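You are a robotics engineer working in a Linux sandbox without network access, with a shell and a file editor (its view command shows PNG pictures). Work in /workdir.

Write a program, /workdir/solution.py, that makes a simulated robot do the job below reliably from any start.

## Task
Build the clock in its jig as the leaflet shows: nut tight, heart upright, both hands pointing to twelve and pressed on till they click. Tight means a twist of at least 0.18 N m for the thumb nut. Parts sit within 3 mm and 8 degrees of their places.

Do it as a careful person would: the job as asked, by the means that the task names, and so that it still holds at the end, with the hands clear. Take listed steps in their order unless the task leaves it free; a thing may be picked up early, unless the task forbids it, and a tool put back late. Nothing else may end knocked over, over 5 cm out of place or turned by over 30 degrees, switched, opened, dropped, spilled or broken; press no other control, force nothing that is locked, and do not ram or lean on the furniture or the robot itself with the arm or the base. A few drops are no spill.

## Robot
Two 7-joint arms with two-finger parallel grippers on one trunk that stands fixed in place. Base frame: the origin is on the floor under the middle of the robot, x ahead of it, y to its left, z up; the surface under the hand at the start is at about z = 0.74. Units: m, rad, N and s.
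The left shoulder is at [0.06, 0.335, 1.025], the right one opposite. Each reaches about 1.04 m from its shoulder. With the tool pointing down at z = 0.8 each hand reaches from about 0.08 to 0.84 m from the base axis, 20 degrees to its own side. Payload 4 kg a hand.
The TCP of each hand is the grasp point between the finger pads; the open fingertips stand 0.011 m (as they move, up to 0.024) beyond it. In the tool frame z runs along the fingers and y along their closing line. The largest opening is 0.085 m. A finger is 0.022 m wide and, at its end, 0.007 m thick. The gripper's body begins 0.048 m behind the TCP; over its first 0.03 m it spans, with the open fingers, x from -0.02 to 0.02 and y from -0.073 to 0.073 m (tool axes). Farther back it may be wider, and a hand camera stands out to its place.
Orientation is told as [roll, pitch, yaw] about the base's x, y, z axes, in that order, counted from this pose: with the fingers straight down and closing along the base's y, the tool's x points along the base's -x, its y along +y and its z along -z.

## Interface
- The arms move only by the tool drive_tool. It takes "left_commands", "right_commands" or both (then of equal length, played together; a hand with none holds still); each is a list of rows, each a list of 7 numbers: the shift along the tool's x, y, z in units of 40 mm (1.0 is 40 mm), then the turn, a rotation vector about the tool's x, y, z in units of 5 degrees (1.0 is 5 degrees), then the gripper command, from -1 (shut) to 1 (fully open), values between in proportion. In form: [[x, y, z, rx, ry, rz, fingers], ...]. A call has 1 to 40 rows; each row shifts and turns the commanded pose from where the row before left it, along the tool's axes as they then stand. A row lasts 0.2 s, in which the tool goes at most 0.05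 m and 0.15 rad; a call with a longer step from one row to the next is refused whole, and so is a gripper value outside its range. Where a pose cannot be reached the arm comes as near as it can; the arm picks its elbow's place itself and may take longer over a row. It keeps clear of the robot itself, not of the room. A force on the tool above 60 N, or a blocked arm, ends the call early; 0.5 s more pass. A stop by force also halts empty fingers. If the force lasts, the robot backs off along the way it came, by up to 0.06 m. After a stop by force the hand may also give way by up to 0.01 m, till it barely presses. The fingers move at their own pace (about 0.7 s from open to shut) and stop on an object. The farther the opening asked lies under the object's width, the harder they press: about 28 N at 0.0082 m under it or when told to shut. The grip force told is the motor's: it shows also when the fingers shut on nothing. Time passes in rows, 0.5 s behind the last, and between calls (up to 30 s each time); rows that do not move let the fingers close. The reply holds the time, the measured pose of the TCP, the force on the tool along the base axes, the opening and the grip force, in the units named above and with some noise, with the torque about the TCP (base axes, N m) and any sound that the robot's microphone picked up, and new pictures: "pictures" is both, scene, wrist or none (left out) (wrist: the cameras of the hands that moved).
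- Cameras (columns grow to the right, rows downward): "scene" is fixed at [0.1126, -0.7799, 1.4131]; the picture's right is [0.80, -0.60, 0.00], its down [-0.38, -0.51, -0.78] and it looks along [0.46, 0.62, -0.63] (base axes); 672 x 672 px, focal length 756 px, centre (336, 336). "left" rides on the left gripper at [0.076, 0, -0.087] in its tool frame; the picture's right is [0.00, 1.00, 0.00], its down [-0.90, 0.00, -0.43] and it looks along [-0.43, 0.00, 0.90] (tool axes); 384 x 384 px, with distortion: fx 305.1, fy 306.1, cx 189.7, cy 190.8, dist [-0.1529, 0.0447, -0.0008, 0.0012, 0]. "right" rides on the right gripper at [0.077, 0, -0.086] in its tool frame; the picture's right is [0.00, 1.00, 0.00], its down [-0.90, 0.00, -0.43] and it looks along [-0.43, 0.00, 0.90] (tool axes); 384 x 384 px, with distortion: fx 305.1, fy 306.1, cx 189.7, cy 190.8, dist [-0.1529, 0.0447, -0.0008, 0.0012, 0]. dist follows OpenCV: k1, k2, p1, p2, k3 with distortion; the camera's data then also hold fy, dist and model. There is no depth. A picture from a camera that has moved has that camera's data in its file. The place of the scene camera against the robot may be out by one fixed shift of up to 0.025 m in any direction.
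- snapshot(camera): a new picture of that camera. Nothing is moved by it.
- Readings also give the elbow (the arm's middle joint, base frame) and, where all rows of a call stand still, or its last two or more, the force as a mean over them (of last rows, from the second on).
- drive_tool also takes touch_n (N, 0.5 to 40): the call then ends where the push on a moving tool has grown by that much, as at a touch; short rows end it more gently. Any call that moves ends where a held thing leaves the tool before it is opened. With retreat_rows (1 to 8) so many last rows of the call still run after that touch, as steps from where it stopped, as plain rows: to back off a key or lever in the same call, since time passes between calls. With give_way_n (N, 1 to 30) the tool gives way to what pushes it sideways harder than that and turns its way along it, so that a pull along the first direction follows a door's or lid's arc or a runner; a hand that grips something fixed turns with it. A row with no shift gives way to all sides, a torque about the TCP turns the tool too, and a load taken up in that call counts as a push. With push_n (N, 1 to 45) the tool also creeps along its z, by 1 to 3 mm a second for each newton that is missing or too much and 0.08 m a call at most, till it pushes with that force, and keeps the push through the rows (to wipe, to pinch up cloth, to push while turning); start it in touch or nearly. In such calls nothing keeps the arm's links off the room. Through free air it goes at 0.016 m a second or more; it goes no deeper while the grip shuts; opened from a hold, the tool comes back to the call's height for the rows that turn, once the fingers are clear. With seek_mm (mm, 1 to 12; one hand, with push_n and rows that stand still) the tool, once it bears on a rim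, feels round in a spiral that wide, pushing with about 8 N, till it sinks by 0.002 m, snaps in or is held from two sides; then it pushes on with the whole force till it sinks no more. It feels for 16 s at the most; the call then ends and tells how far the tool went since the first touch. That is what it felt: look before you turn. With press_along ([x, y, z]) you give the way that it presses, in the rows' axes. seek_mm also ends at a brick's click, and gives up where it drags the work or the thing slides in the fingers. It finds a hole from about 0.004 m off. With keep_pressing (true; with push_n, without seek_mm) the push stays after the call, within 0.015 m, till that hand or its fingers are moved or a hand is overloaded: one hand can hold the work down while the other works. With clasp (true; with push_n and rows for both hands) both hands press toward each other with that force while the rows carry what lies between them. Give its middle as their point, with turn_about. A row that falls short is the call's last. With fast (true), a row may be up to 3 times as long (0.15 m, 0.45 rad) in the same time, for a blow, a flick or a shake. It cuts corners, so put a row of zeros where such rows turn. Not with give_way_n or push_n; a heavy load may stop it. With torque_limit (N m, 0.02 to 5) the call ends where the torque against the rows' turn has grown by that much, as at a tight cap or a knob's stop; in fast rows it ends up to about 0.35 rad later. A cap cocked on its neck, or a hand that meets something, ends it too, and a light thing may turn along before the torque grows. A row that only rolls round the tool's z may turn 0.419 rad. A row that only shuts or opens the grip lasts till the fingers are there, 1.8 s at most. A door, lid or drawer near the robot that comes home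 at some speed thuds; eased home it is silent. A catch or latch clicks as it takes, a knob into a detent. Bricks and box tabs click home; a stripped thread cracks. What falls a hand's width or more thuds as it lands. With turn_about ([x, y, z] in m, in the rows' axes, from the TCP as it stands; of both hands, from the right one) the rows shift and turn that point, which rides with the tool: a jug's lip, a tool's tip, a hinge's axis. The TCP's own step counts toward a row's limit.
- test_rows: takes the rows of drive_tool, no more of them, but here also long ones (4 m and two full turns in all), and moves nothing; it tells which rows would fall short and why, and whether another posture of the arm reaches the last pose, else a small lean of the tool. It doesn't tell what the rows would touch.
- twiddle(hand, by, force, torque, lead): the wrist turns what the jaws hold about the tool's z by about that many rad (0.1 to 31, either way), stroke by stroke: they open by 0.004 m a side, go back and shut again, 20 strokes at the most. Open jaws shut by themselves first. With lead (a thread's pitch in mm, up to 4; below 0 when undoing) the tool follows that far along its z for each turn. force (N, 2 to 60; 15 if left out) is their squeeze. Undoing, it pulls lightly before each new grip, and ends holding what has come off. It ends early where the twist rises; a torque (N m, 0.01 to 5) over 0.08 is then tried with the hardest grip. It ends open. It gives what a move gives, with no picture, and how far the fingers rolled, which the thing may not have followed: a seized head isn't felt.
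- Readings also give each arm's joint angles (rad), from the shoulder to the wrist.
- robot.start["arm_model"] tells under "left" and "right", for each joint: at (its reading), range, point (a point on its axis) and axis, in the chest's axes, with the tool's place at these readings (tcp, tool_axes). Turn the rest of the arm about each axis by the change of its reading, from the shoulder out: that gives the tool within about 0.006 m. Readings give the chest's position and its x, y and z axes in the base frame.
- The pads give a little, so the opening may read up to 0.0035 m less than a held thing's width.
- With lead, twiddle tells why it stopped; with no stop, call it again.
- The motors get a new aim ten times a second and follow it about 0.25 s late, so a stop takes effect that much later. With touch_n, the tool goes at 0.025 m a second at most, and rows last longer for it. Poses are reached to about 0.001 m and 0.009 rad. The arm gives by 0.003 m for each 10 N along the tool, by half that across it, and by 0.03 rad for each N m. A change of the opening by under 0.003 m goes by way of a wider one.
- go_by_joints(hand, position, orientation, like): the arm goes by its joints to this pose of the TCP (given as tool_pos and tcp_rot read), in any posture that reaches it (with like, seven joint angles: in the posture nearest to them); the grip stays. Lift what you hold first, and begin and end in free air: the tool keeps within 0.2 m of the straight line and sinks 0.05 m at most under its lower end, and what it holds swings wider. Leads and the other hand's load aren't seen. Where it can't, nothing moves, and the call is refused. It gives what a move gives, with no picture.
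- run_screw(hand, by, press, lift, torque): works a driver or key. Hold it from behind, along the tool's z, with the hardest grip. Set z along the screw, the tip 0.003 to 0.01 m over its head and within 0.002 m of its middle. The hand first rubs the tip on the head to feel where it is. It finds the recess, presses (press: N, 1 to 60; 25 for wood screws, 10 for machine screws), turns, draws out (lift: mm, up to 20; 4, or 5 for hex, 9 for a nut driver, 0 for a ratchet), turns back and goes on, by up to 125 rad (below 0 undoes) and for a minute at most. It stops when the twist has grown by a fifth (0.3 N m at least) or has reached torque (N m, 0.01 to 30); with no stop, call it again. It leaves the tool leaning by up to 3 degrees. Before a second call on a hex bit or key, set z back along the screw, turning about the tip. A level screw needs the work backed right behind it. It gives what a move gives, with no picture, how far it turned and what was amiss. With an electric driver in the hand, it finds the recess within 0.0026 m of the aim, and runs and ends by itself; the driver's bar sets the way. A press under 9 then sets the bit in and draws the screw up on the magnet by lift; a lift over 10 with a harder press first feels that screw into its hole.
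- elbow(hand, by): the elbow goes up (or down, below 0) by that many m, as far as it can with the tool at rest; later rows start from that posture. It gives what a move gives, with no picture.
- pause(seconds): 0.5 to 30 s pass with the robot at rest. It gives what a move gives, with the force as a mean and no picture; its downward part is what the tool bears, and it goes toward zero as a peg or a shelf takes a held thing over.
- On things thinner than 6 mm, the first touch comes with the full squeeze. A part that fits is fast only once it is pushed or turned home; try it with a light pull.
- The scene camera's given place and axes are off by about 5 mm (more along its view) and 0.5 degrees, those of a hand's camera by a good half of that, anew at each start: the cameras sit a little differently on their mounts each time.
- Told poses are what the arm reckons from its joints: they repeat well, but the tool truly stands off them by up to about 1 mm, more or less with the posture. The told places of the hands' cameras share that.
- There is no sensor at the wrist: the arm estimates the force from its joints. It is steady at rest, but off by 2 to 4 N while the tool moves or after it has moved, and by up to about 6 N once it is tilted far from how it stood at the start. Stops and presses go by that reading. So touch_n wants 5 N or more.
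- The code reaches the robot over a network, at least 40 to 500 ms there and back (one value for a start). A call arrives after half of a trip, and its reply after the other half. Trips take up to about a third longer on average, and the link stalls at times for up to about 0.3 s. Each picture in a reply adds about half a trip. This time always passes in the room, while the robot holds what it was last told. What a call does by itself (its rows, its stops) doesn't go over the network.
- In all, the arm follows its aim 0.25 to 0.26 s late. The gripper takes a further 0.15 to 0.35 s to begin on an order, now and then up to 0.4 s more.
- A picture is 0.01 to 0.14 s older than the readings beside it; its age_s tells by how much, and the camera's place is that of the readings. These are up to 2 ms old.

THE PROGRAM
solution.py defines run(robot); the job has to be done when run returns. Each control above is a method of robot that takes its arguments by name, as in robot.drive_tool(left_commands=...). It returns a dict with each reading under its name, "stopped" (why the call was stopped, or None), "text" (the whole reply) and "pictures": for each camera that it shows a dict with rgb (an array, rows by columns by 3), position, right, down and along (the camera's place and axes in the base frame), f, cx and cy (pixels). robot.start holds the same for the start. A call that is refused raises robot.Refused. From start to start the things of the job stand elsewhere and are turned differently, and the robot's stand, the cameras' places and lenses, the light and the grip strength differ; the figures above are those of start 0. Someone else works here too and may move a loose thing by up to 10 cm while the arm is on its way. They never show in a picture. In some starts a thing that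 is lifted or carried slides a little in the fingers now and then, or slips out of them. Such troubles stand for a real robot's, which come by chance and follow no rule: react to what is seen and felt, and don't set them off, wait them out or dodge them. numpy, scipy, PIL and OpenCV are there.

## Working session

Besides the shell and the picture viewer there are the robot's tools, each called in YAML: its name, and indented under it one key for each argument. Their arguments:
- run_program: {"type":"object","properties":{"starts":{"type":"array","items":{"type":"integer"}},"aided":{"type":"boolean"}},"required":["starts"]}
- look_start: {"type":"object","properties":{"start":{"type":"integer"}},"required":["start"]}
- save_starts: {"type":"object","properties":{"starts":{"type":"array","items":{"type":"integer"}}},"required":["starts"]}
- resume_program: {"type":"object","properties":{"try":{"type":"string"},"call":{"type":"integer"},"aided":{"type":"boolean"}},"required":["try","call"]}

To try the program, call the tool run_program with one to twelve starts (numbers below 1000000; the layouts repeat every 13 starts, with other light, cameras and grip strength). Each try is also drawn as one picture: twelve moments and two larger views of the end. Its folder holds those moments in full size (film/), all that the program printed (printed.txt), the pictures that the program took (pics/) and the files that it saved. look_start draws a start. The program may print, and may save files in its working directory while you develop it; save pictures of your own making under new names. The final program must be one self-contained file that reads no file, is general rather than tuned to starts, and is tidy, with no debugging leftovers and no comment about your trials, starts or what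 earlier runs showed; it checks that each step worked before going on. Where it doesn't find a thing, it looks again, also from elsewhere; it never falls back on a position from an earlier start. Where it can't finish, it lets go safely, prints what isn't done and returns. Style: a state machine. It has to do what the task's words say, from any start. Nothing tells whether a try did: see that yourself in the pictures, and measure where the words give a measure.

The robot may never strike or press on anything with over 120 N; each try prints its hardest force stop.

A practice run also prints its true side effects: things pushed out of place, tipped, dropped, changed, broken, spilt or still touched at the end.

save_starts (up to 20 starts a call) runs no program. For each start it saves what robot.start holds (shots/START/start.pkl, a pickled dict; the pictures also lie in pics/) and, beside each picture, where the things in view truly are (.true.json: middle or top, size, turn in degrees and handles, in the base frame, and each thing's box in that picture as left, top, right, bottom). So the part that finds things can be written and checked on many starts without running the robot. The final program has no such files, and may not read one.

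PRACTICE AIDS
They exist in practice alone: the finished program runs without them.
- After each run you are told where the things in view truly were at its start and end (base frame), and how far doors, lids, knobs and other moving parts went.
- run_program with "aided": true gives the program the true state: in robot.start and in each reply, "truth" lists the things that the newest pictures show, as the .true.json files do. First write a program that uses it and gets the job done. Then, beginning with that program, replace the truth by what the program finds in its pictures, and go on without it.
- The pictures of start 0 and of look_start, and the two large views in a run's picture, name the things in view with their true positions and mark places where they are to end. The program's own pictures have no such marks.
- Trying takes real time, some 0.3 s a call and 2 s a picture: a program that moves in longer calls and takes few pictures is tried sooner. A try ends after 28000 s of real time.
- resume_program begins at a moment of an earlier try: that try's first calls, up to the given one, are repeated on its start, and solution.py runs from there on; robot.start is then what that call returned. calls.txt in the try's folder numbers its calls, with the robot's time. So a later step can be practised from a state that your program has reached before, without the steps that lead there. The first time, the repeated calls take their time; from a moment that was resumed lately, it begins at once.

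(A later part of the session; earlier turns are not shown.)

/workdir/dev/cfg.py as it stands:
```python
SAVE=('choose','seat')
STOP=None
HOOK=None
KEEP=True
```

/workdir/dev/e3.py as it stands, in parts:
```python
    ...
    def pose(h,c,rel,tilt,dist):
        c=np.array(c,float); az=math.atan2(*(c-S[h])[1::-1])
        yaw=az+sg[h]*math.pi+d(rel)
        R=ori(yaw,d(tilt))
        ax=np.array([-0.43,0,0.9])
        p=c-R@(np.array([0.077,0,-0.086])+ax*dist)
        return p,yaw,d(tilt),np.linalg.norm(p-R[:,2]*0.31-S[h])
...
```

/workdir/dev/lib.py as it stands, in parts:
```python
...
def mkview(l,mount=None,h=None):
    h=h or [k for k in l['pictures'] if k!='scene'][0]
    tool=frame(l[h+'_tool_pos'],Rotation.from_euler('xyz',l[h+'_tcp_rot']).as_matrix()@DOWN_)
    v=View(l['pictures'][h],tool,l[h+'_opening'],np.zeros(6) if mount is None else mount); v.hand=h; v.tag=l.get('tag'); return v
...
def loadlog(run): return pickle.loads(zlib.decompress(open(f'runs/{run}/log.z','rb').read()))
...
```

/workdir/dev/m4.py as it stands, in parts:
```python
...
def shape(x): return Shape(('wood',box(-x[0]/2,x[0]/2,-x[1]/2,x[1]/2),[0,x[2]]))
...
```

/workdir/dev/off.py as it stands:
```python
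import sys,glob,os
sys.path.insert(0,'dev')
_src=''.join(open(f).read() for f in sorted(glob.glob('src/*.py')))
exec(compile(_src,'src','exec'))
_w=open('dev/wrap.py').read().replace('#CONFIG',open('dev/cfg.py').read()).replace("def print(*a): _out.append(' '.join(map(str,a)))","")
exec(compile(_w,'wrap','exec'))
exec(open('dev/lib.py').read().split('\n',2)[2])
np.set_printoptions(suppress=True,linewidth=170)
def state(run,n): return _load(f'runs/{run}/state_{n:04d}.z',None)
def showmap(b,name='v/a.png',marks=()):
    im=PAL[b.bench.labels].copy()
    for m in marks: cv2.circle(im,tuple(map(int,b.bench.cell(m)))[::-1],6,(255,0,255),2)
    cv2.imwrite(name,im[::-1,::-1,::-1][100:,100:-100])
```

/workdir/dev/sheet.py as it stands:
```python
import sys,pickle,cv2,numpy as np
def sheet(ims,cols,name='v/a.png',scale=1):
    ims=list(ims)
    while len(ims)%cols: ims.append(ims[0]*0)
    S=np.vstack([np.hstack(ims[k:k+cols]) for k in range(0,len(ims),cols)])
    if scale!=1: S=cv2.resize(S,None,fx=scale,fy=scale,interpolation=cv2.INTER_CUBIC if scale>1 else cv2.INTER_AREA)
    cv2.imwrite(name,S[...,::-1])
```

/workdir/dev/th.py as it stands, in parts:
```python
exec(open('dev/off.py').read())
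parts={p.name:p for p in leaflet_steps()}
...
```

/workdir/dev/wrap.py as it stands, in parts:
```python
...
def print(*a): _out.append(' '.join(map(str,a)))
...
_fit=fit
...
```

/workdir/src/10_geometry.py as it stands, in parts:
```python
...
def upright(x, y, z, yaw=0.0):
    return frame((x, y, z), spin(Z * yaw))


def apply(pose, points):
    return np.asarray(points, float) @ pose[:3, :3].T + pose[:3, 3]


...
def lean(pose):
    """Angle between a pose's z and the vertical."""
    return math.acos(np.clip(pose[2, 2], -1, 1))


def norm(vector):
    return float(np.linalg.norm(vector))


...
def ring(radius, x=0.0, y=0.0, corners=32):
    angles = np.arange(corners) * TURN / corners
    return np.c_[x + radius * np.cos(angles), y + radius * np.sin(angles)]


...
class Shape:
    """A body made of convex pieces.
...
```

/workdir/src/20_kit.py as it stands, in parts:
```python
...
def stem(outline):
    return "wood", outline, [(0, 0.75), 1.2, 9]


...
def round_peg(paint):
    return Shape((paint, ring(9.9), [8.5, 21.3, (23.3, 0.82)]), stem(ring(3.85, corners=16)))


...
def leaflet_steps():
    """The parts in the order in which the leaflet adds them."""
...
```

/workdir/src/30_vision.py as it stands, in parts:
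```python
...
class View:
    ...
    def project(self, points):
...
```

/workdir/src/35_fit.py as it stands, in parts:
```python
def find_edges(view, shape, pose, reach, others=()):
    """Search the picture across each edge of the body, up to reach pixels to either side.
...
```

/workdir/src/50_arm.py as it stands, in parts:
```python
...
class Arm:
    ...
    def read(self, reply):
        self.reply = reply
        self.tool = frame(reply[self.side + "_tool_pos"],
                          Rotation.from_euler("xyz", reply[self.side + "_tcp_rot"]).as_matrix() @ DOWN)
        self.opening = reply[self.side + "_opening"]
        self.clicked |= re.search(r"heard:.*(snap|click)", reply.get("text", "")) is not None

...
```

```bash
cd /workdir && awk '/align orange/{f=1} /locate pink/{f=0} f' runs/013_start1/debug.txt | cut -c1-220 | head -70; echo; awk '/align blue/{f=1} /locate hour/{f=0} f' runs/013_start5/debug.txt | cut -c1-220 | head -70
```

```text
#172 t670.0 align orange peg at 1 (970)
   #173 hold d[-1.   0.5  2.3] w[ 0.  -3.6 -0. ] lean 3 ag 0.96 0.1s truth-fit [ 0.7  0.6 -1.9] tilt 3 yaw -0
   #173 fit DIAL (614.9,-178.3,766.0 yaw-1.0 lean0.0) ag 0.99 d[0.8 1.7 0.2] w[0.  0.  0.3]
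#174 t678.3 seat orange peg at 1 (983)
   #175 t682.2 drive_tool {'touch_n': 6} [ 680.2 -219.8  810.8] F [-0.2, -0.5, 4.7] op 0.0201 stopped in row 15 (right): TOUCH
   #176 t683.8 drive_tool {'touch_n': 6} [ 679.8 -219.7  810.4] F [-2.4, -0.5, 2.8] op 0.0201 stopped in row 4 (right): TOUCH
   #177 t685.4 drive_tool {'push_n': 8} [ 680.  -219.8  810. ] F [-6.7, -0.4, 7.8] op 0.0196 
   #178 t688.1 drive_tool {'push_n': 10, 'seek_mm': 4} [ 679.1 -220.2  802.7] F [0.2, -0.1, 3.8] op 0.0196 the right tool went since the first touch: [-0.0008, -0.0002, -0.007] | stopped in row 4 (right): it sank and bea
   #179 t689.7 drive_tool {'push_n': 8} [ 679.4 -220.1  802.4] F [-2.8, -0.2, 8.4] op 0.0196 
   #180 t691.3 drive_tool {'push_n': 10} [ 679.6 -220.2  802.4] F [-3.6, -1.0, 10.4] op 0.0196 
   opening 19.6 tool-put [-0.3 -0.2 -4.1]
#180 t691.3 check orange peg at 1 (1012)
   #182 fit orange (683.4,-219.0,766.2 yaw-1.3 lean0.0) ag 0.93 d[ 1.   2.6 -1.1] w[0. 0. 0.]
the orange peg at 1 is not seen to be in its place
#182 t695.4 locate orange peg at 1 (1019)
   #184 search orange peg at 1 (683.6,-219.4,767.3 yaw-0.1 lean0.0) iou 0.96 ag 0.96 paint True 0.3s
#184 t699.6 plan orange peg at 1 (1025)
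#184 t699.6 locate brown peg at 11 (1025)
   #186 search brown peg at 11 (743.4,-30.2,740.0 yaw-0.3 lean0.0) iou 0.94 ag 0.99 paint True 0.2s
#186 t705.1 plan brown peg at 11 (1033)
   cost 0.41 right grasp[739.5,-32.5,776.0,-150,12] put[680.0,-142.7,803.4,-166,12] w19.8 op28.8 final True 0.1s
#186 t705.1 grasp brown peg at 11 (1033)
   #187 fit brown (743.4,-29.7,739.9 yaw-0.3 lean0.0) ag 0.93 d[-0.   0.6 -0.1] w[0. 0. 0.]
   opening 20.1 tool-put 
#190 t713.9 align brown peg at 11 (1043)
   #191 hold d[ 0.4 -0.1  0.1] w[0. 0. 0.] lean 0 ag 0.60 0.1s truth-fit [ 0.4  1.  -0.8] tilt 0 yaw -0
   #191 fit DIAL (613.2,-178.0,765.9 yaw-1.0 lean0.0) ag 0.90 d[-0.9  2.   0.1] w[0.  0.  0.4]
#192 t718.4 seat brown peg at 11 (1050)
   #194 t724.3 drive_tool {'push_n': 8} [ 679.8 -140.1  801.6] F [-2.9, -2.8, 8.3] op 0.0201 
   #195 t725.9 drive_tool {'push_n': 10} [ 679.8 -140.1  801.6] F [-2.2, -2.3, 10.2] op 0.0201 
   opening 20.1 tool-put [ 0.6  0.2 -1. ]
#195 t725.9 check brown peg at 11 (1064)
   #197 fit brown (683.7,-138.8,766.4 yaw-1.3 lean0.0) ag 1.00 d[-0.6  2.8 -0.9] w[0. 0. 0.]
the brown peg at 11 is not seen to be in its place
#197 t730.1 locate brown peg at 11 (1071)
   #199 search brown peg at 11 (683.3,-154.1,775.2 yaw86.4 lean78.0) iou 0.83 ag 0.49 paint True 0.3s
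#199 t734.5 plan brown peg at 11 (1077)
   cost 8.63 left grasp[683.8,-131.9,799.7,269,-35] put[523.3,-0.4,766.8,150,43] w19.8 op28.8 final False 0.2s
#199 t734.5 grasp brown peg at 11 (1078)
   #201 fit brown (685.1,-158.5,775.3 yaw86.4 lean78.0) ag 0.49 d[ 1.8 -4.4  0.1] w[0. 0. 0.]
   opening 19.6 tool-put 
#204 t751.2 set_down brown peg at 11 (1103)
   #205 hold d[-0.3  0.2 -0.2] w[ 0. -0. -0.] lean 0 ag 0.60 0.1s truth-fit [ 6.2 -0.5 -4.4] tilt 78 yaw 0
#208 t764.5 locate brown peg at 11 (1124)
   #212 search brown peg at 11 (492.3,8.0,749.9 yaw80.1 lean90.0) iou 0.88 ag 0.79 paint True 0.2s
#212 t777.4 plan brown peg at 11 (1139)
   cost 1.12 right grasp[518.7,3.4,768.2,-190,-25] put[471.7,10.0,766.7,-180,65] w19.8 op28.8 final False 0.1s
#212 t777.4 grasp brown peg at 11 (1139)
   #213 fit brown (490.3,7.8,749.9 yaw80.1 lean90.0) ag 0.87 d[-2.  -0.1  0. ] w[0. 0. 0.]
   opening 20.1 tool-put 
#216 t787.2 set_down brown peg at 11 (1152)
   #217 hold d[-0.1  0.1 -0.3] w[ 0. -0.  0.] lean 0 ag 0.93 0.1s truth-fit [ 2.8 -0.  -1.2] tilt 0 yaw 0
#220 t800.3 locate brown peg at 11 (1171)
   #222 search brown peg at 11 (489.3,9.8,740.0 yaw0.1 lean0.0) iou 0.94 ag 0.95 paint True 0.2s
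#222 t805.9 plan brown peg at 11 (1178)
   cost 0.00 right grasp[489.3,9.8,774.3,-135,0] put[684.3,-141.6,801.6,-166,0] w19.8 op28.8 final True 0.1s
#222 t805.9 grasp brown peg at 11 (1178)
   #223 fit brown (489.0,10.2,739.9 yaw0.1 lean0.0) ag 0.94 d[-0.3  0.4 -0.1] w[0. 0. 0.]
   opening 19.6 tool-put 
#226 t815.3 align brown peg at 11 (1188)
   #227 hold d[ 0.2 -0.5  0. ] w[-0.  0.  0.] lean 0 ag 0.75 0.1s truth-fit [-0.4  0.8 -0. ] tilt 0 yaw 0
   #227 fit DIAL (613.4,-178.2,766.0 yaw-1.5 lean0.0) ag 0.95 d[-0.7  1.8  0.2] w[ 0.   0.  -0.2]
#228 t820.8 seat brown peg at 11 (1197)
   #229 t825.5 drive_tool {'touch_n': 6} [ 683.3 -139.6  801.7] F [0.3, -2.3, 3.2] op 0.0196 stopped in row 16 (right): TOUCH
   #230 t827.1 drive_tool {'push_n': 8} [ 683.6 -139.5  801.4] F [-1.9, -2.3, 7.5] op 0.0196 
   #231 t828.6 drive_tool {'push_n': 10} [ 683.8 -139.5  801.2] F [-3.4, -2.4, 10.4] op 0.0196 
   opening 19.6 tool-put [ 0.4  1.1 -0.4]
#231 t828.6 check brown peg at 11 (1214)
   #233 fit brown (683.7,-139.4,766.3 yaw-1.3 lean0.0) ag 0.98 d[-0.6  2.2 -1. ] w[0. 0. 0.]

#259 t960.5 align blue peg at 7 (1477)
   #260 hold d[-1.7  0.9  3.9] w[ 0. -0.  0.] lean 0 ag 1.00 0.1s truth-fit [ 2.  -1.6 -4.4] tilt 0 yaw 0
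   #260 fit DIAL (614.8,-131.0,766.0 yaw-0.6 lean0.0) ag 0.93 d[-0.3  0.4  0.5] w[0.  0.  0.4]
#261 t966.2 seat blue peg at 7 (1486)
   #262 t970.1 drive_tool {'touch_n': 6} [544.2 -89.8 810.7] F [0.5, 0.1, 1.5] op 0.0197 stopped in row 14 (right): TOUCH
   #263 t971.7 drive_tool {'push_n': 8} [544.3 -89.6 810.4] F [-0.6, -0.9, 8.4] op 0.0197 
   #264 t973.4 drive_tool {'push_n': 10} [544.4 -89.4 810.4] F [-0.9, -1.1, 10.1] op 0.0197 
   opening 19.7 tool-put [0.6 0.8 2.2]
#264 t973.4 check blue peg at 7 (1502)
   #266 fit blue (546.4,-90.6,767.0 yaw-1.1 lean0.0) ag 0.12 d[-0.1 -0.5 -0.1] w[0. 0. 0.]
the blue peg at 7 is not seen to be in its place
#266 t977.5 locate blue peg at 7 (1509)
   #268 search blue peg at 7 (539.9,-94.3,767.1 yaw-0.2 lean0.0) iou 0.89 ag 0.73 paint True 0.3s
#268 t981.9 plan blue peg at 7 (1515)
   cost 0.01 right grasp[539.9,-94.3,801.3,-135,0] put[546.5,-90.1,801.3,-151,0] w19.8 op28.8 final True 0.1s
#268 t981.9 grasp blue peg at 7 (1515)
   #269 fit blue (539.8,-94.6,767.1 yaw-0.2 lean0.0) ag 0.96 d[-0.1 -0.3  0. ] w[0. 0. 0.]
   opening 20.0 tool-put 
#272 t991.5 align blue peg at 7 (1528)
   #273 hold d[0.4 1.2 0. ] w[-0. -0.  0.] lean 0 ag 0.62 0.1s truth-fit [ 2.2 -1.6 -3.9] tilt 29 yaw -0
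   #273 fit DIAL (615.1,-130.9,765.9 yaw-0.4 lean0.0) ag 0.94 d[0.  0.5 0.3] w[0.  0.  0.6]
#274 t995.3 seat blue peg at 7 (1534)
   #275 t999.3 drive_tool {'touch_n': 6} [546.2 -88.6 805.9] F [-0.2, 0.5, 2.1] op 0.02 stopped in row 14 (right): TOUCH
   #276 t1001.0 drive_tool {'touch_n': 6} [545.8 -89.  805.8] F [-0.2, -0.2, 2.7] op 0.02 stopped in row 4 (right): TOUCH
   #277 t1002.6 drive_tool {'push_n': 8} [546.1 -88.5 805.6] F [-1.8, -0.6, 8.6] op 0.02 
   #278 t1019.8 drive_tool {'push_n': 10, 'seek_mm': 4} [547.7 -87.6 805.1] F [0.4, 2.5, 6.7] op 0.0197 the right tool went since the first touch: [0.0013, 0.0009, -0.0002]
   #279 t1021.5 drive_tool {'push_n': 8} [547.3 -88.  805.1] F [1.0, 1.5, 8.2] op 0.0197 
   opening 19.7 tool-put [ 1.  -0.7 42.6]
#280 t1023.5 align blue peg at 7 (1614)
   #281 hold d[ 0.  -0.1 -0. ] w[ 0.  0. -0.] lean 0 ag 0.62 0.1s truth-fit [ 2.1 -1.8 -4. ] tilt 29 yaw 0
   #281 fit DIAL (615.1,-131.4,765.8 yaw-0.6 lean0.0) ag 0.99 d[ 0.1 -0.1  0.2] w[0.  0.  0.4]
#282 t1026.9 seat blue peg at 7 (1620)
   #283 t1031.0 drive_tool {'touch_n': 6} [545.9 -90.2 805.5] F [-1.4, 1.0, -0.3] op 0.0197 stopped in row 15 (right): TOUCH
   #284 t1032.6 drive_tool {'touch_n': 6} [545.8 -90.  805.5] F [-0.8, 1.3, -1.0] op 0.0197 stopped in row 4 (right): TOUCH
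   #285 t1034.2 drive_tool {'push_n': 8} [546.  -89.7 805.1] F [-3.0, -0.1, 8.7] op 0.0197 
   #286 t1048.8 drive_tool {'push_n': 10, 'seek_mm': 4} [539.  -93.5 801.9] F [0.7, 0.2, 0.6] op 0.0197 the right tool went since the first touch: [-0.007, -0.0039, -0.0035] | stopped in row 4 (right): it sank and bears 
   #287 t1050.5 drive_tool {'push_n': 8} [539.  -93.4 801.5] F [-1.6, -1.6, 8.4] op 0.0197 
   #288 t1052.1 drive_tool {'push_n': 10} [539.  -93.4 801.4] F [-1.9, -2.1, 10.2] op 0.0197 
   opening 19.7 tool-put [-7.1 -3.8 -0.8]
#288 t1052.1 check blue peg at 7 (1695)
   #290 fit blue (547.6,-90.1,765.1 yaw-1.1 lean0.0) ag 0.35 d[ 1.1  0.  -1.9] w[0. 0. 0.]
the blue peg at 7 is not seen to be in its place
#290 t1056.4 locate blue peg at 7 (1703)
   #292 search blue peg at 7 (539.7,-94.6,767.1 yaw-0.3 lean0.0) iou 0.90 ag 0.73 paint True 0.3s
#292 t1061.3 plan blue peg at 7 (1709)
   cost 0.01 right grasp[539.7,-94.6,801.3,-135,0] put[546.5,-90.1,801.3,-151,0] w19.8 op28.8 final True 0.1s
#292 t1061.3 grasp blue peg at 7 (1709)
   #293 fit blue (539.5,-94.9,767.1 yaw-0.3 lean0.0) ag 0.90 d[-0.1 -0.3  0. ] w[0. 0. 0.]
   opening 20.0 tool-put 
#296 t1071.2 align blue peg at 7 (1721)
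   #297 hold d[ 0.4  1.1 -0. ] w[-0.  0.  0.] lean 0 ag 0.62 0.1s truth-fit [ 2.1 -1.  -3.8] tilt 29 yaw 0
   #297 fit DIAL (615.0,-131.1,766.1 yaw-0.5 lean0.0) ag 0.92 d[0.  0.2 0.5] w[0.  0.  0.5]
#298 t1075.1 seat blue peg at 7 (1727)
   #299 t1079.2 drive_tool {'touch_n': 6} [545.5 -89.4 804.9] F [-0.3, 0.4, 0.5] op 0.02 stopped in row 15 (right): TOUCH
   #300 t1080.8 drive_tool {'touch_n': 6} [545.5 -89.4 804.8] F [-1.0, 0.6, 0.4] op 0.02 stopped in row 4 (right): TOUCH
   #301 t1082.4 drive_tool {'push_n': 8} [545.6 -89.3 804.5] F [-3.0, 0.6, 7.9] op 0.02 
   #302 t1091.3 drive_tool {'push_n': 10, 'seek_mm': 4} [541.3 -91.4 799.7] F [0.1, 0.9, 0.8] op 0.02 the right tool went since the first touch: [-0.0044, -0.0021, -0.0049] | stopped in row 4 (right): it sank and bears a
   #303 t1093.0 drive_tool {'push_n': 8} [541.2 -91.2 799.4] F [-1.5, -0.4, 7.1] op 0.02 
   #304 t1094.6 drive_tool {'push_n': 10} [541.2 -91.3 798.9] F [-1.7, -1.0, 8.8] op 0.02 
   opening 20.0 tool-put [-4.3 -1.7 -2.8]
#304 t1094.6 check blue peg at 7 (1779)
   #306 fit blue (546.4,-89.9,765.4 yaw-1.1 lean0.0) ag 1.00 d[-0.1  0.2 -1.7] w[0. 0. 0.]
```

```bash
cd /workdir && cat dev/lib.py && cat > dev/zoomhold.py <<'E'
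exec(open('dev/off.py').read())
parts={p.name:p for p in leaflet_steps()}
ims=[]
for a in sys.argv[1:]:
    run,ns=a.split(':'); L={l['n']:l for l in loadlog(run)}
    for n in map(int,ns.split(',')):
        l=L[n]; name,hold,pose=l['hold']; part=parts[name]; v=mkview(l); v.pose=pose; v.eye=pose[:3,3]
        p=v.tool@hold; c=v.project(apply(p,part.shape.middle)); half=50; zoom=4
        M=np.array([[zoom,0,-(c[0]-half)*zoom],[0,zoom,-(c[1]-half)*zoom]],float)
        im=cv2.warpAffine(v.rgb,M,(400,400),flags=cv2.INTER_CUBIC).clip(0,255).astype(np.uint8); im2=im.copy()
        loc,nn,px,w=find_edges(v,part.shape,p,2)
        for u in v.project(apply(p,loc)): cv2.circle(im2,tuple(int(q) for q in ((u-c+half)*zoom).round()),1,(0,255,255),-1)
        cv2.putText(im2,f'{run[4:]} {n}',(2,14),0,0.5,(255,255,255),1)
        ims.append(im2)
while len(ims)%4: ims.append(ims[0]*0)
cv2.imwrite('v/a.png',np.vstack([np.hstack(ims[i:i+4]) for i in range(0,len(ims),4)])[...,::-1])
E
python3 dev/zoomhold.py 013_start5:152,244,260,273 013_start8:149,179,93,211 013_start1:191,205,241,255
```

```text
import sys,glob,pickle; sys.path.insert(0,'dev')
for f in sorted(glob.glob('src/[0-8]*.py')): exec(compile(open(f).read(),f,'exec'))
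from sheet import sheet
DOWN_=np.diag([-1.,1,-1])
def mkview(l,mount=None,h=None):
    h=h or [k for k in l['pictures'] if k!='scene'][0]
    tool=frame(l[h+'_tool_pos'],Rotation.from_euler('xyz',l[h+'_tcp_rot']).as_matrix()@DOWN_)
    v=View(l['pictures'][h],tool,l[h+'_opening'],np.zeros(6) if mount is None else mount); v.hand=h; v.tag=l.get('tag'); return v
PAL=np.array([(235,215,215),(255,255,255),(0,0,0),(210,180,130),(110,60,20),(255,0,0),(255,130,0),(150,130,0),(255,255,0),(0,180,0),(0,220,220),(0,60,255),(140,0,220),(255,60,200),(90,90,120)],np.uint8)
def labelled(v): return PAL[v.labels]
import zlib
def loadlog(run): return pickle.loads(zlib.decompress(open(f'runs/{run}/log.z','rb').read()))
def pics(run,ns,cols=4,scale=1):
    L={l['n']:l for l in loadlog(run)}
    ims=[]
    for n in ns:
        im=[p['rgb'] for k,p in L[n]['pictures'].items() if k!='scene'][0].copy(); cv2.putText(im,f"{n} {L[n]['tag']}",(3,14),0,0.5,(0,0,0),2); cv2.putText(im,f"{n} {L[n]['tag']}",(3,14),0,0.5,(255,255,255),1); ims.append(im)
    sheet(ims,cols,scale=scale)
```

View /workdir/v/a.png

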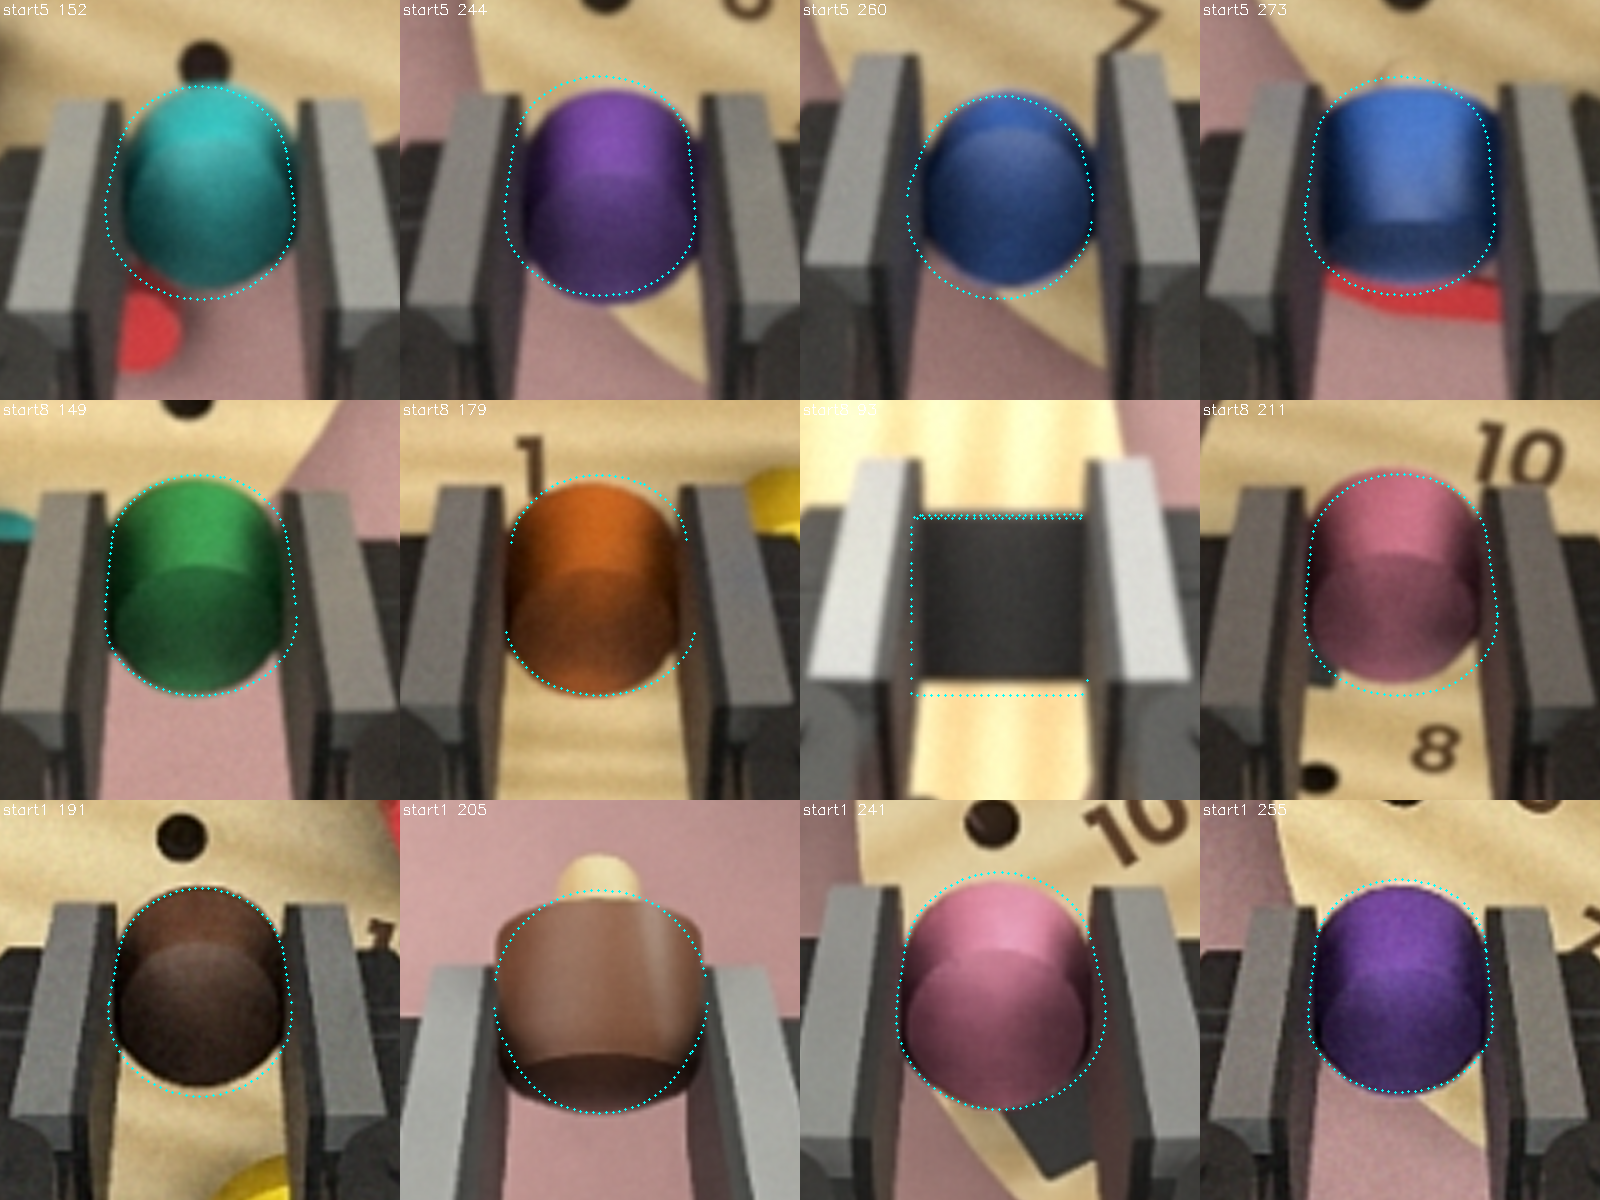

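```bash
cd /workdir && grep -n "search purple\|search brown\|search orange\|search green" runs/013_start8/debug.txt runs/013_start1/debug.txt runs/013_start11/debug.txt | cut -c1-170 | head -14; cat > /tmp/a.py <<'E'
exec(open('dev/off.py').read())
ims=[]
def crop(run,n,pos,half=32):
    l={l['n']:l for l in loadlog(run)}[n]; v=mkview(l)
    c=v.project(np.array(pos)*1e-3); zoom=200/half
    M=np.array([[zoom,0,-(c[0]-half)*zoom],[0,zoom,-(c[1]-half)*zoom]],float)
    ims.append(cv2.warpAffine(v.rgb,M,(400,400),flags=cv2.INTER_CUBIC).clip(0,255).astype(np.uint8))
    T=l['truth']; T=T['things'] if isinstance(T,dict) else T
    print([t for t in T if norm(np.array(t['centre'])-np.array(pos)*1e-3)<0.02])
for n in(211,212,213): crop('013_start1',n,(505,6,750),40)
crop('013_start1',217,(489,10,790),50)
for n in (153,154,155,173): crop('013_start11',n,(765,115,750),45)
cv2.imwrite('v/a.png',np.vstack([np.hstack(ims[i:i+4]) for i in range(0,len(ims),4)])[...,::-1])
E
python3 /tmp/a.py
```

```text
runs/013_start8/debug.txt:156:   #144 search green peg at 4 (716.8,-97.1,740.0 yaw0.7 lean0.0) iou 0.96 ag 0.81 paint True 0.2s
runs/013_start8/debug.txt:194:   #174 search orange peg at 1 (581.6,-88.6,740.0 yaw1.6 lean0.0) iou 0.94 ag 0.88 paint True 0.2s
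runs/013_start8/debug.txt:214:   #190 search brown peg at 11 (526.8,224.6,740.0 yaw-0.2 lean0.0) iou 0.93 ag 0.84 paint True 0.2s
runs/013_start8/debug.txt:254:   #222 search purple peg at 8 (617.7,-95.6,749.9 yaw-32.1 lean90.0) iou 0.92 ag 0.72 paint True 0.2s
runs/013_start8/debug.txt:263:   #234 search purple peg at 8 (604.8,-97.6,740.0 yaw-0.5 lean0.0) iou 0.92 ag 0.80 paint True 0.2s
runs/013_start1/debug.txt:157:   #142 search green peg at 4 (801.2,96.6,740.0 yaw0.0 lean0.0) iou 0.96 ag 0.95 paint True 0.2s
runs/013_start1/debug.txt:190:   #168 search orange peg at 1 (554.9,314.5,740.0 yaw-1.2 lean0.0) iou 0.88 ag 0.98 paint True 0.2s
runs/013_start1/debug.txt:211:   #184 search orange peg at 1 (683.6,-219.4,767.3 yaw-0.1 lean0.0) iou 0.96 ag 0.96 paint True 0.3s
runs/013_start1/debug.txt:214:   #186 search brown peg at 11 (743.4,-30.2,740.0 yaw-0.3 lean0.0) iou 0.94 ag 0.99 paint True 0.2s
runs/013_start1/debug.txt:231:   #199 search brown peg at 11 (683.3,-154.1,775.2 yaw86.4 lean78.0) iou 0.83 ag 0.49 paint True 0.3s
runs/013_start1/debug.txt:240:   #212 search brown peg at 11 (492.3,8.0,749.9 yaw80.1 lean90.0) iou 0.88 ag 0.79 paint True 0.2s
runs/013_start1/debug.txt:249:   #222 search brown peg at 11 (489.3,9.8,740.0 yaw0.1 lean0.0) iou 0.94 ag 0.95 paint True 0.2s
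runs/013_start1/debug.txt:283:   #250 search purple peg at 8 (485.1,105.9,740.0 yaw1.2 lean0.0) iou 0.90 ag 0.77 paint True 0.2s
runs/013_start11/debug.txt:166:   #154 search green peg at 4 (772.4,119.7,742.0 yaw-180.0 lean43.4) iou 0.89 ag 0.65 paint True 0.2s
[{'name': 'round peg', 'centre': [0.504, 0.006, 0.75], 'size': [0.02, 0.02, 0.024], 'yaw': -99.0, 'tilt': 90, 'foot_top_z': [0.736, 0.764]}]
[{'name': 'round peg', 'centre': [0.504, 0.006, 0.75], 'size': [0.02, 0.02, 0.024], 'yaw': -99.0, 'tilt': 90, 'foot_top_z': [0.736, 0.764]}]
[{'name': 'round peg', 'centre': [0.504, 0.006, 0.75], 'size': [0.02, 0.02, 0.024], 'yaw': -99.0, 'tilt': 90, 'foot_top_z': [0.736, 0.764]}]
[{'name': 'round peg', 'centre': [0.49, 0.01, 0.795], 'size': [0.02, 0.02, 0.024], 'yaw': -41.0, 'tilt': 0, 'foot_top_z': [0.783, 0.806]}]
[{'name': 'round peg', 'centre': [0.757, 0.101, 0.752], 'size': [0.02, 0.02, 0.024], 'yaw': -22.0, 'tilt': 0, 'foot_top_z': [0.74, 0.764]}, {'name': 'round peg', 'centre': [0.765, 0.12, 0.75], 'size': [0.02, 0.02, 0.024], 'yaw': -175.0, 'tilt': 49, 'foot_top_z': [0.733, 0.766]}]
[{'name': 'round peg', 'centre': [0.757, 0.101, 0.752], 'size': [0.02, 0.02, 0.024], 'yaw': -22.0, 'tilt': 0, 'foot_top_z': [0.74, 0.764]}, {'name': 'round peg', 'centre': [0.765, 0.12, 0.75], 'size': [0.02, 0.02, 0.024], 'yaw': -175.0, 'tilt': 49, 'foot_top_z': [0.733, 0.766]}]
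[{'name': 'round peg', 'centre': [0.757, 0.101, 0.752], 'size': [0.02, 0.02, 0.024], 'yaw': -22.0, 'tilt': 0, 'foot_top_z': [0.74, 0.764]}, {'name': 'round peg', 'centre': [0.765, 0.12, 0.75], 'size': [0.02, 0.02, 0.024], 'yaw': -175.0, 'tilt': 49, 'foot_top_z': [0.733, 0.766]}]
[{'name': 'round peg', 'centre': [0.757, 0.101, 0.752], 'size': [0.02, 0.02, 0.024], 'yaw': -22.0, 'tilt': 0, 'foot_top_z': [0.74, 0.764]}, {'name': 'round peg', 'centre': [0.765, 0.12, 0.75], 'size': [0.02, 0.02, 0.024], 'yaw': -175.0, 'tilt': 49, 'foot_top_z': [0.733, 0.766]}]
```

View /workdir/v/a.png

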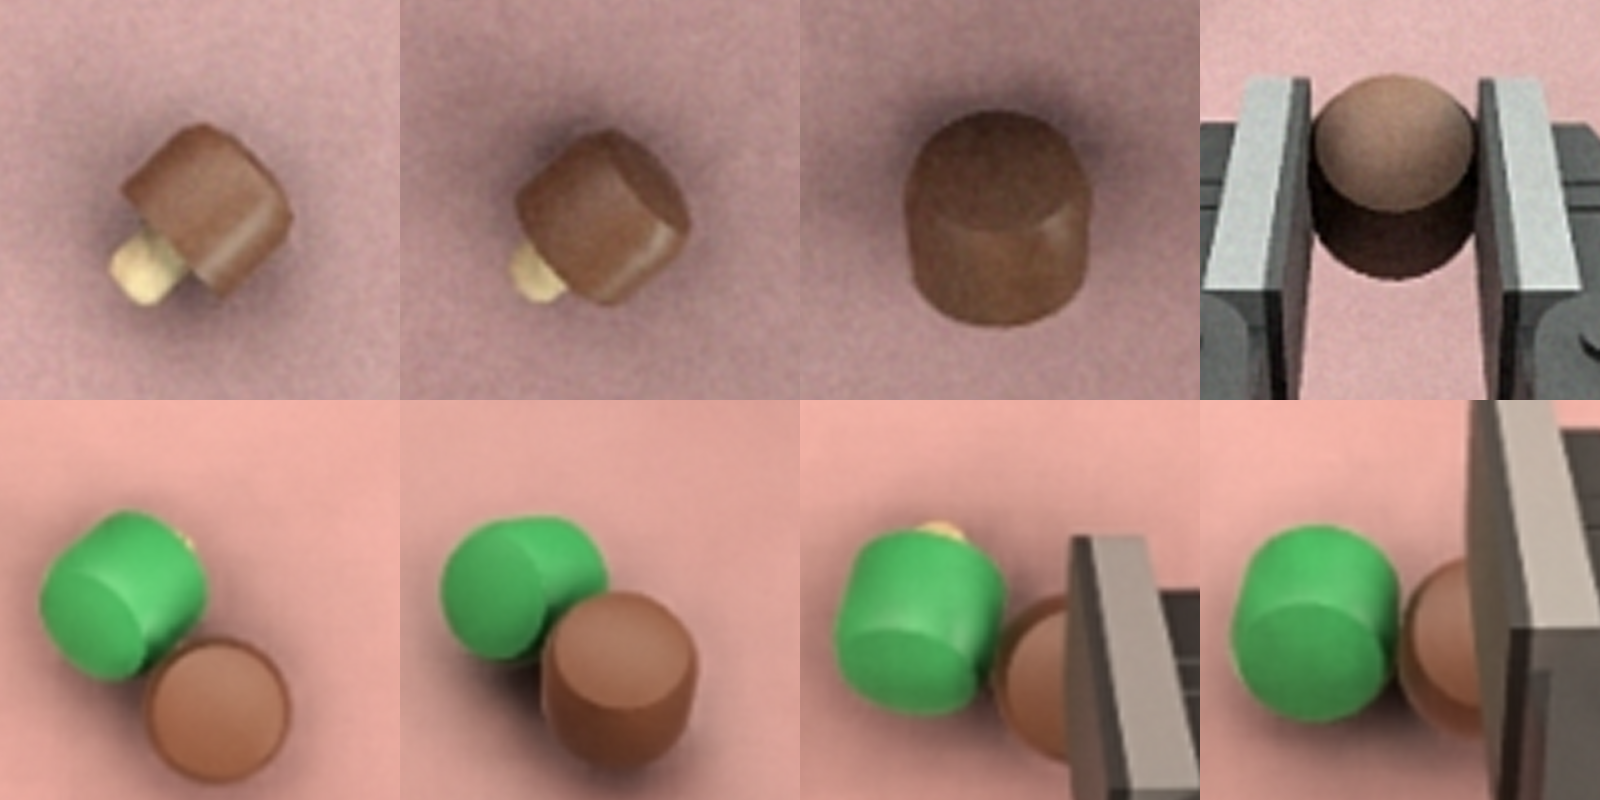

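```bash
cd /workdir && cat > dev/pegfit.py <<'E'
exec(open('dev/off.py').read())
from scipy.optimize import minimize
import re
cases=[]
for run in ['013_start1','013_start4','013_start5','013_start8','013_start3']:
    L={l['n']:l for l in loadlog(run)}; txt=open(f'runs/{run}/debug.txt').read()
    ms=[np.array(m.split(),float)*1e-3 for m in re.findall(r'mount\[([^\]]*)\]',txt)]
    mount={'left':ms[0],'right':ms[-1]}
    for m in re.finditer(r'#(\d+) search (teal|green|orange|pink|purple|blue|brown|yellow) peg at \d+ \(([-\d.]+),([-\d.]+),([-\d.]+) yaw([-\d.]+) lean([\d.]+)\)',txt):
        n=int(m[1]); 
        if float(m[7])>1 or abs(float(m[5])-740)>1: continue
        ls=[L[k] for k in (n-1,n,n+1) if k in L]
        vs=[mkview(l,mount[[k for k in l['pictures']][0]]) for l in ls]
        cases.append((upright(*(np.array([m[3],m[4],m[5]],float)*1e-3)),vs))
cases=cases[::2]
print(len(cases))
def mk(p):
    r,z0,z1,z2,s2,dz=p
    sh=Shape(("green",ring(r),[z0,z1,(z2,s2),(z2+dz*0.8,s2*0.45),(z2+dz,0.05)]),stem(ring(3.85,corners=16)))
    sh.sharp=(sh.planes[sh.faces[:,0],:3]*sh.planes[sh.faces[:,1],:3]).sum(1)<0.75
    return sh
def cost(p,sh=None):
    sh=sh or mk(p); tot=[];zs=[];ags=[]
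    for pose,vs in cases:
        q,ag=_fit(sh,pose,vs,(2,2,2,0,0,0),(2,1.5)); zs.append(q[2,3]-0.74); ags.append(ag)
        for v in vs:
            loc,n,px,w=find_edges(v,sh,q,1.5); d=((v.project(apply(q,loc))-px)*n).sum(1)
            tot.append((w*np.log1p((d/0.3)**2)).sum()/max(w.sum(),1e-6) if len(w) else 0)
    return np.mean(tot),np.mean(zs)*1e3,np.mean(ags)
print('old',cost(None,round_peg('green')))
p=np.array([9.95,8.5,19,22.5,0.88,1.0]); st=np.array([0.1,0.4,1,0.4,0.02,0.4]); best=cost(p); print(best)
for it in range(5):
    for k in (0,2,3,4,5):
        for s in(1,-1):
            q=p.copy(); q[k]+=s*st[k]
            if q[5]<0.1: continue
            c=cost(q)
            if c[0]<best[0]: best,p=c,q; break
        else: st[k]*=0.6
    print(p,best,flush=True)
E
time python3 dev/pegfit.py
```

```text
22
old (np.float64(0.8879328043026898), np.float64(-1.3578765443867278), np.float64(0.8741682037973987))
(np.float64(0.9871765902235283), np.float64(-0.04137489058673878), np.float64(0.811250110815556))
[ 9.85  8.5  20.   22.9   0.86  1.  ] (np.float64(0.7844833769360708), np.float64(-0.3126600569600326), np.float64(0.8293548862089996))
[ 9.85  8.5  20.   22.9   0.86  1.  ] (np.float64(0.7844833769360708), np.float64(-0.3126600569600326), np.float64(0.8293548862089996))
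[ 9.85  8.5  20.   22.66  0.86  1.  ] (np.float64(0.7818153155252262), np.float64(-0.17334241948146026), np.float64(0.8286824031213743))
[ 9.85  8.5  19.64 22.66  0.86  1.  ] (np.float64(0.7816331807444165), np.float64(-0.07975164397022727), np.float64(0.8280212670819787))
[ 9.85   8.5   19.64  22.516  0.86   1.   ] (np.float64(0.7787012336555614), np.float64(0.012308706430546651), np.float64(0.8272395850001992))
real	0m13.728s
user	0m13.176s
sys	0m0.579s
```

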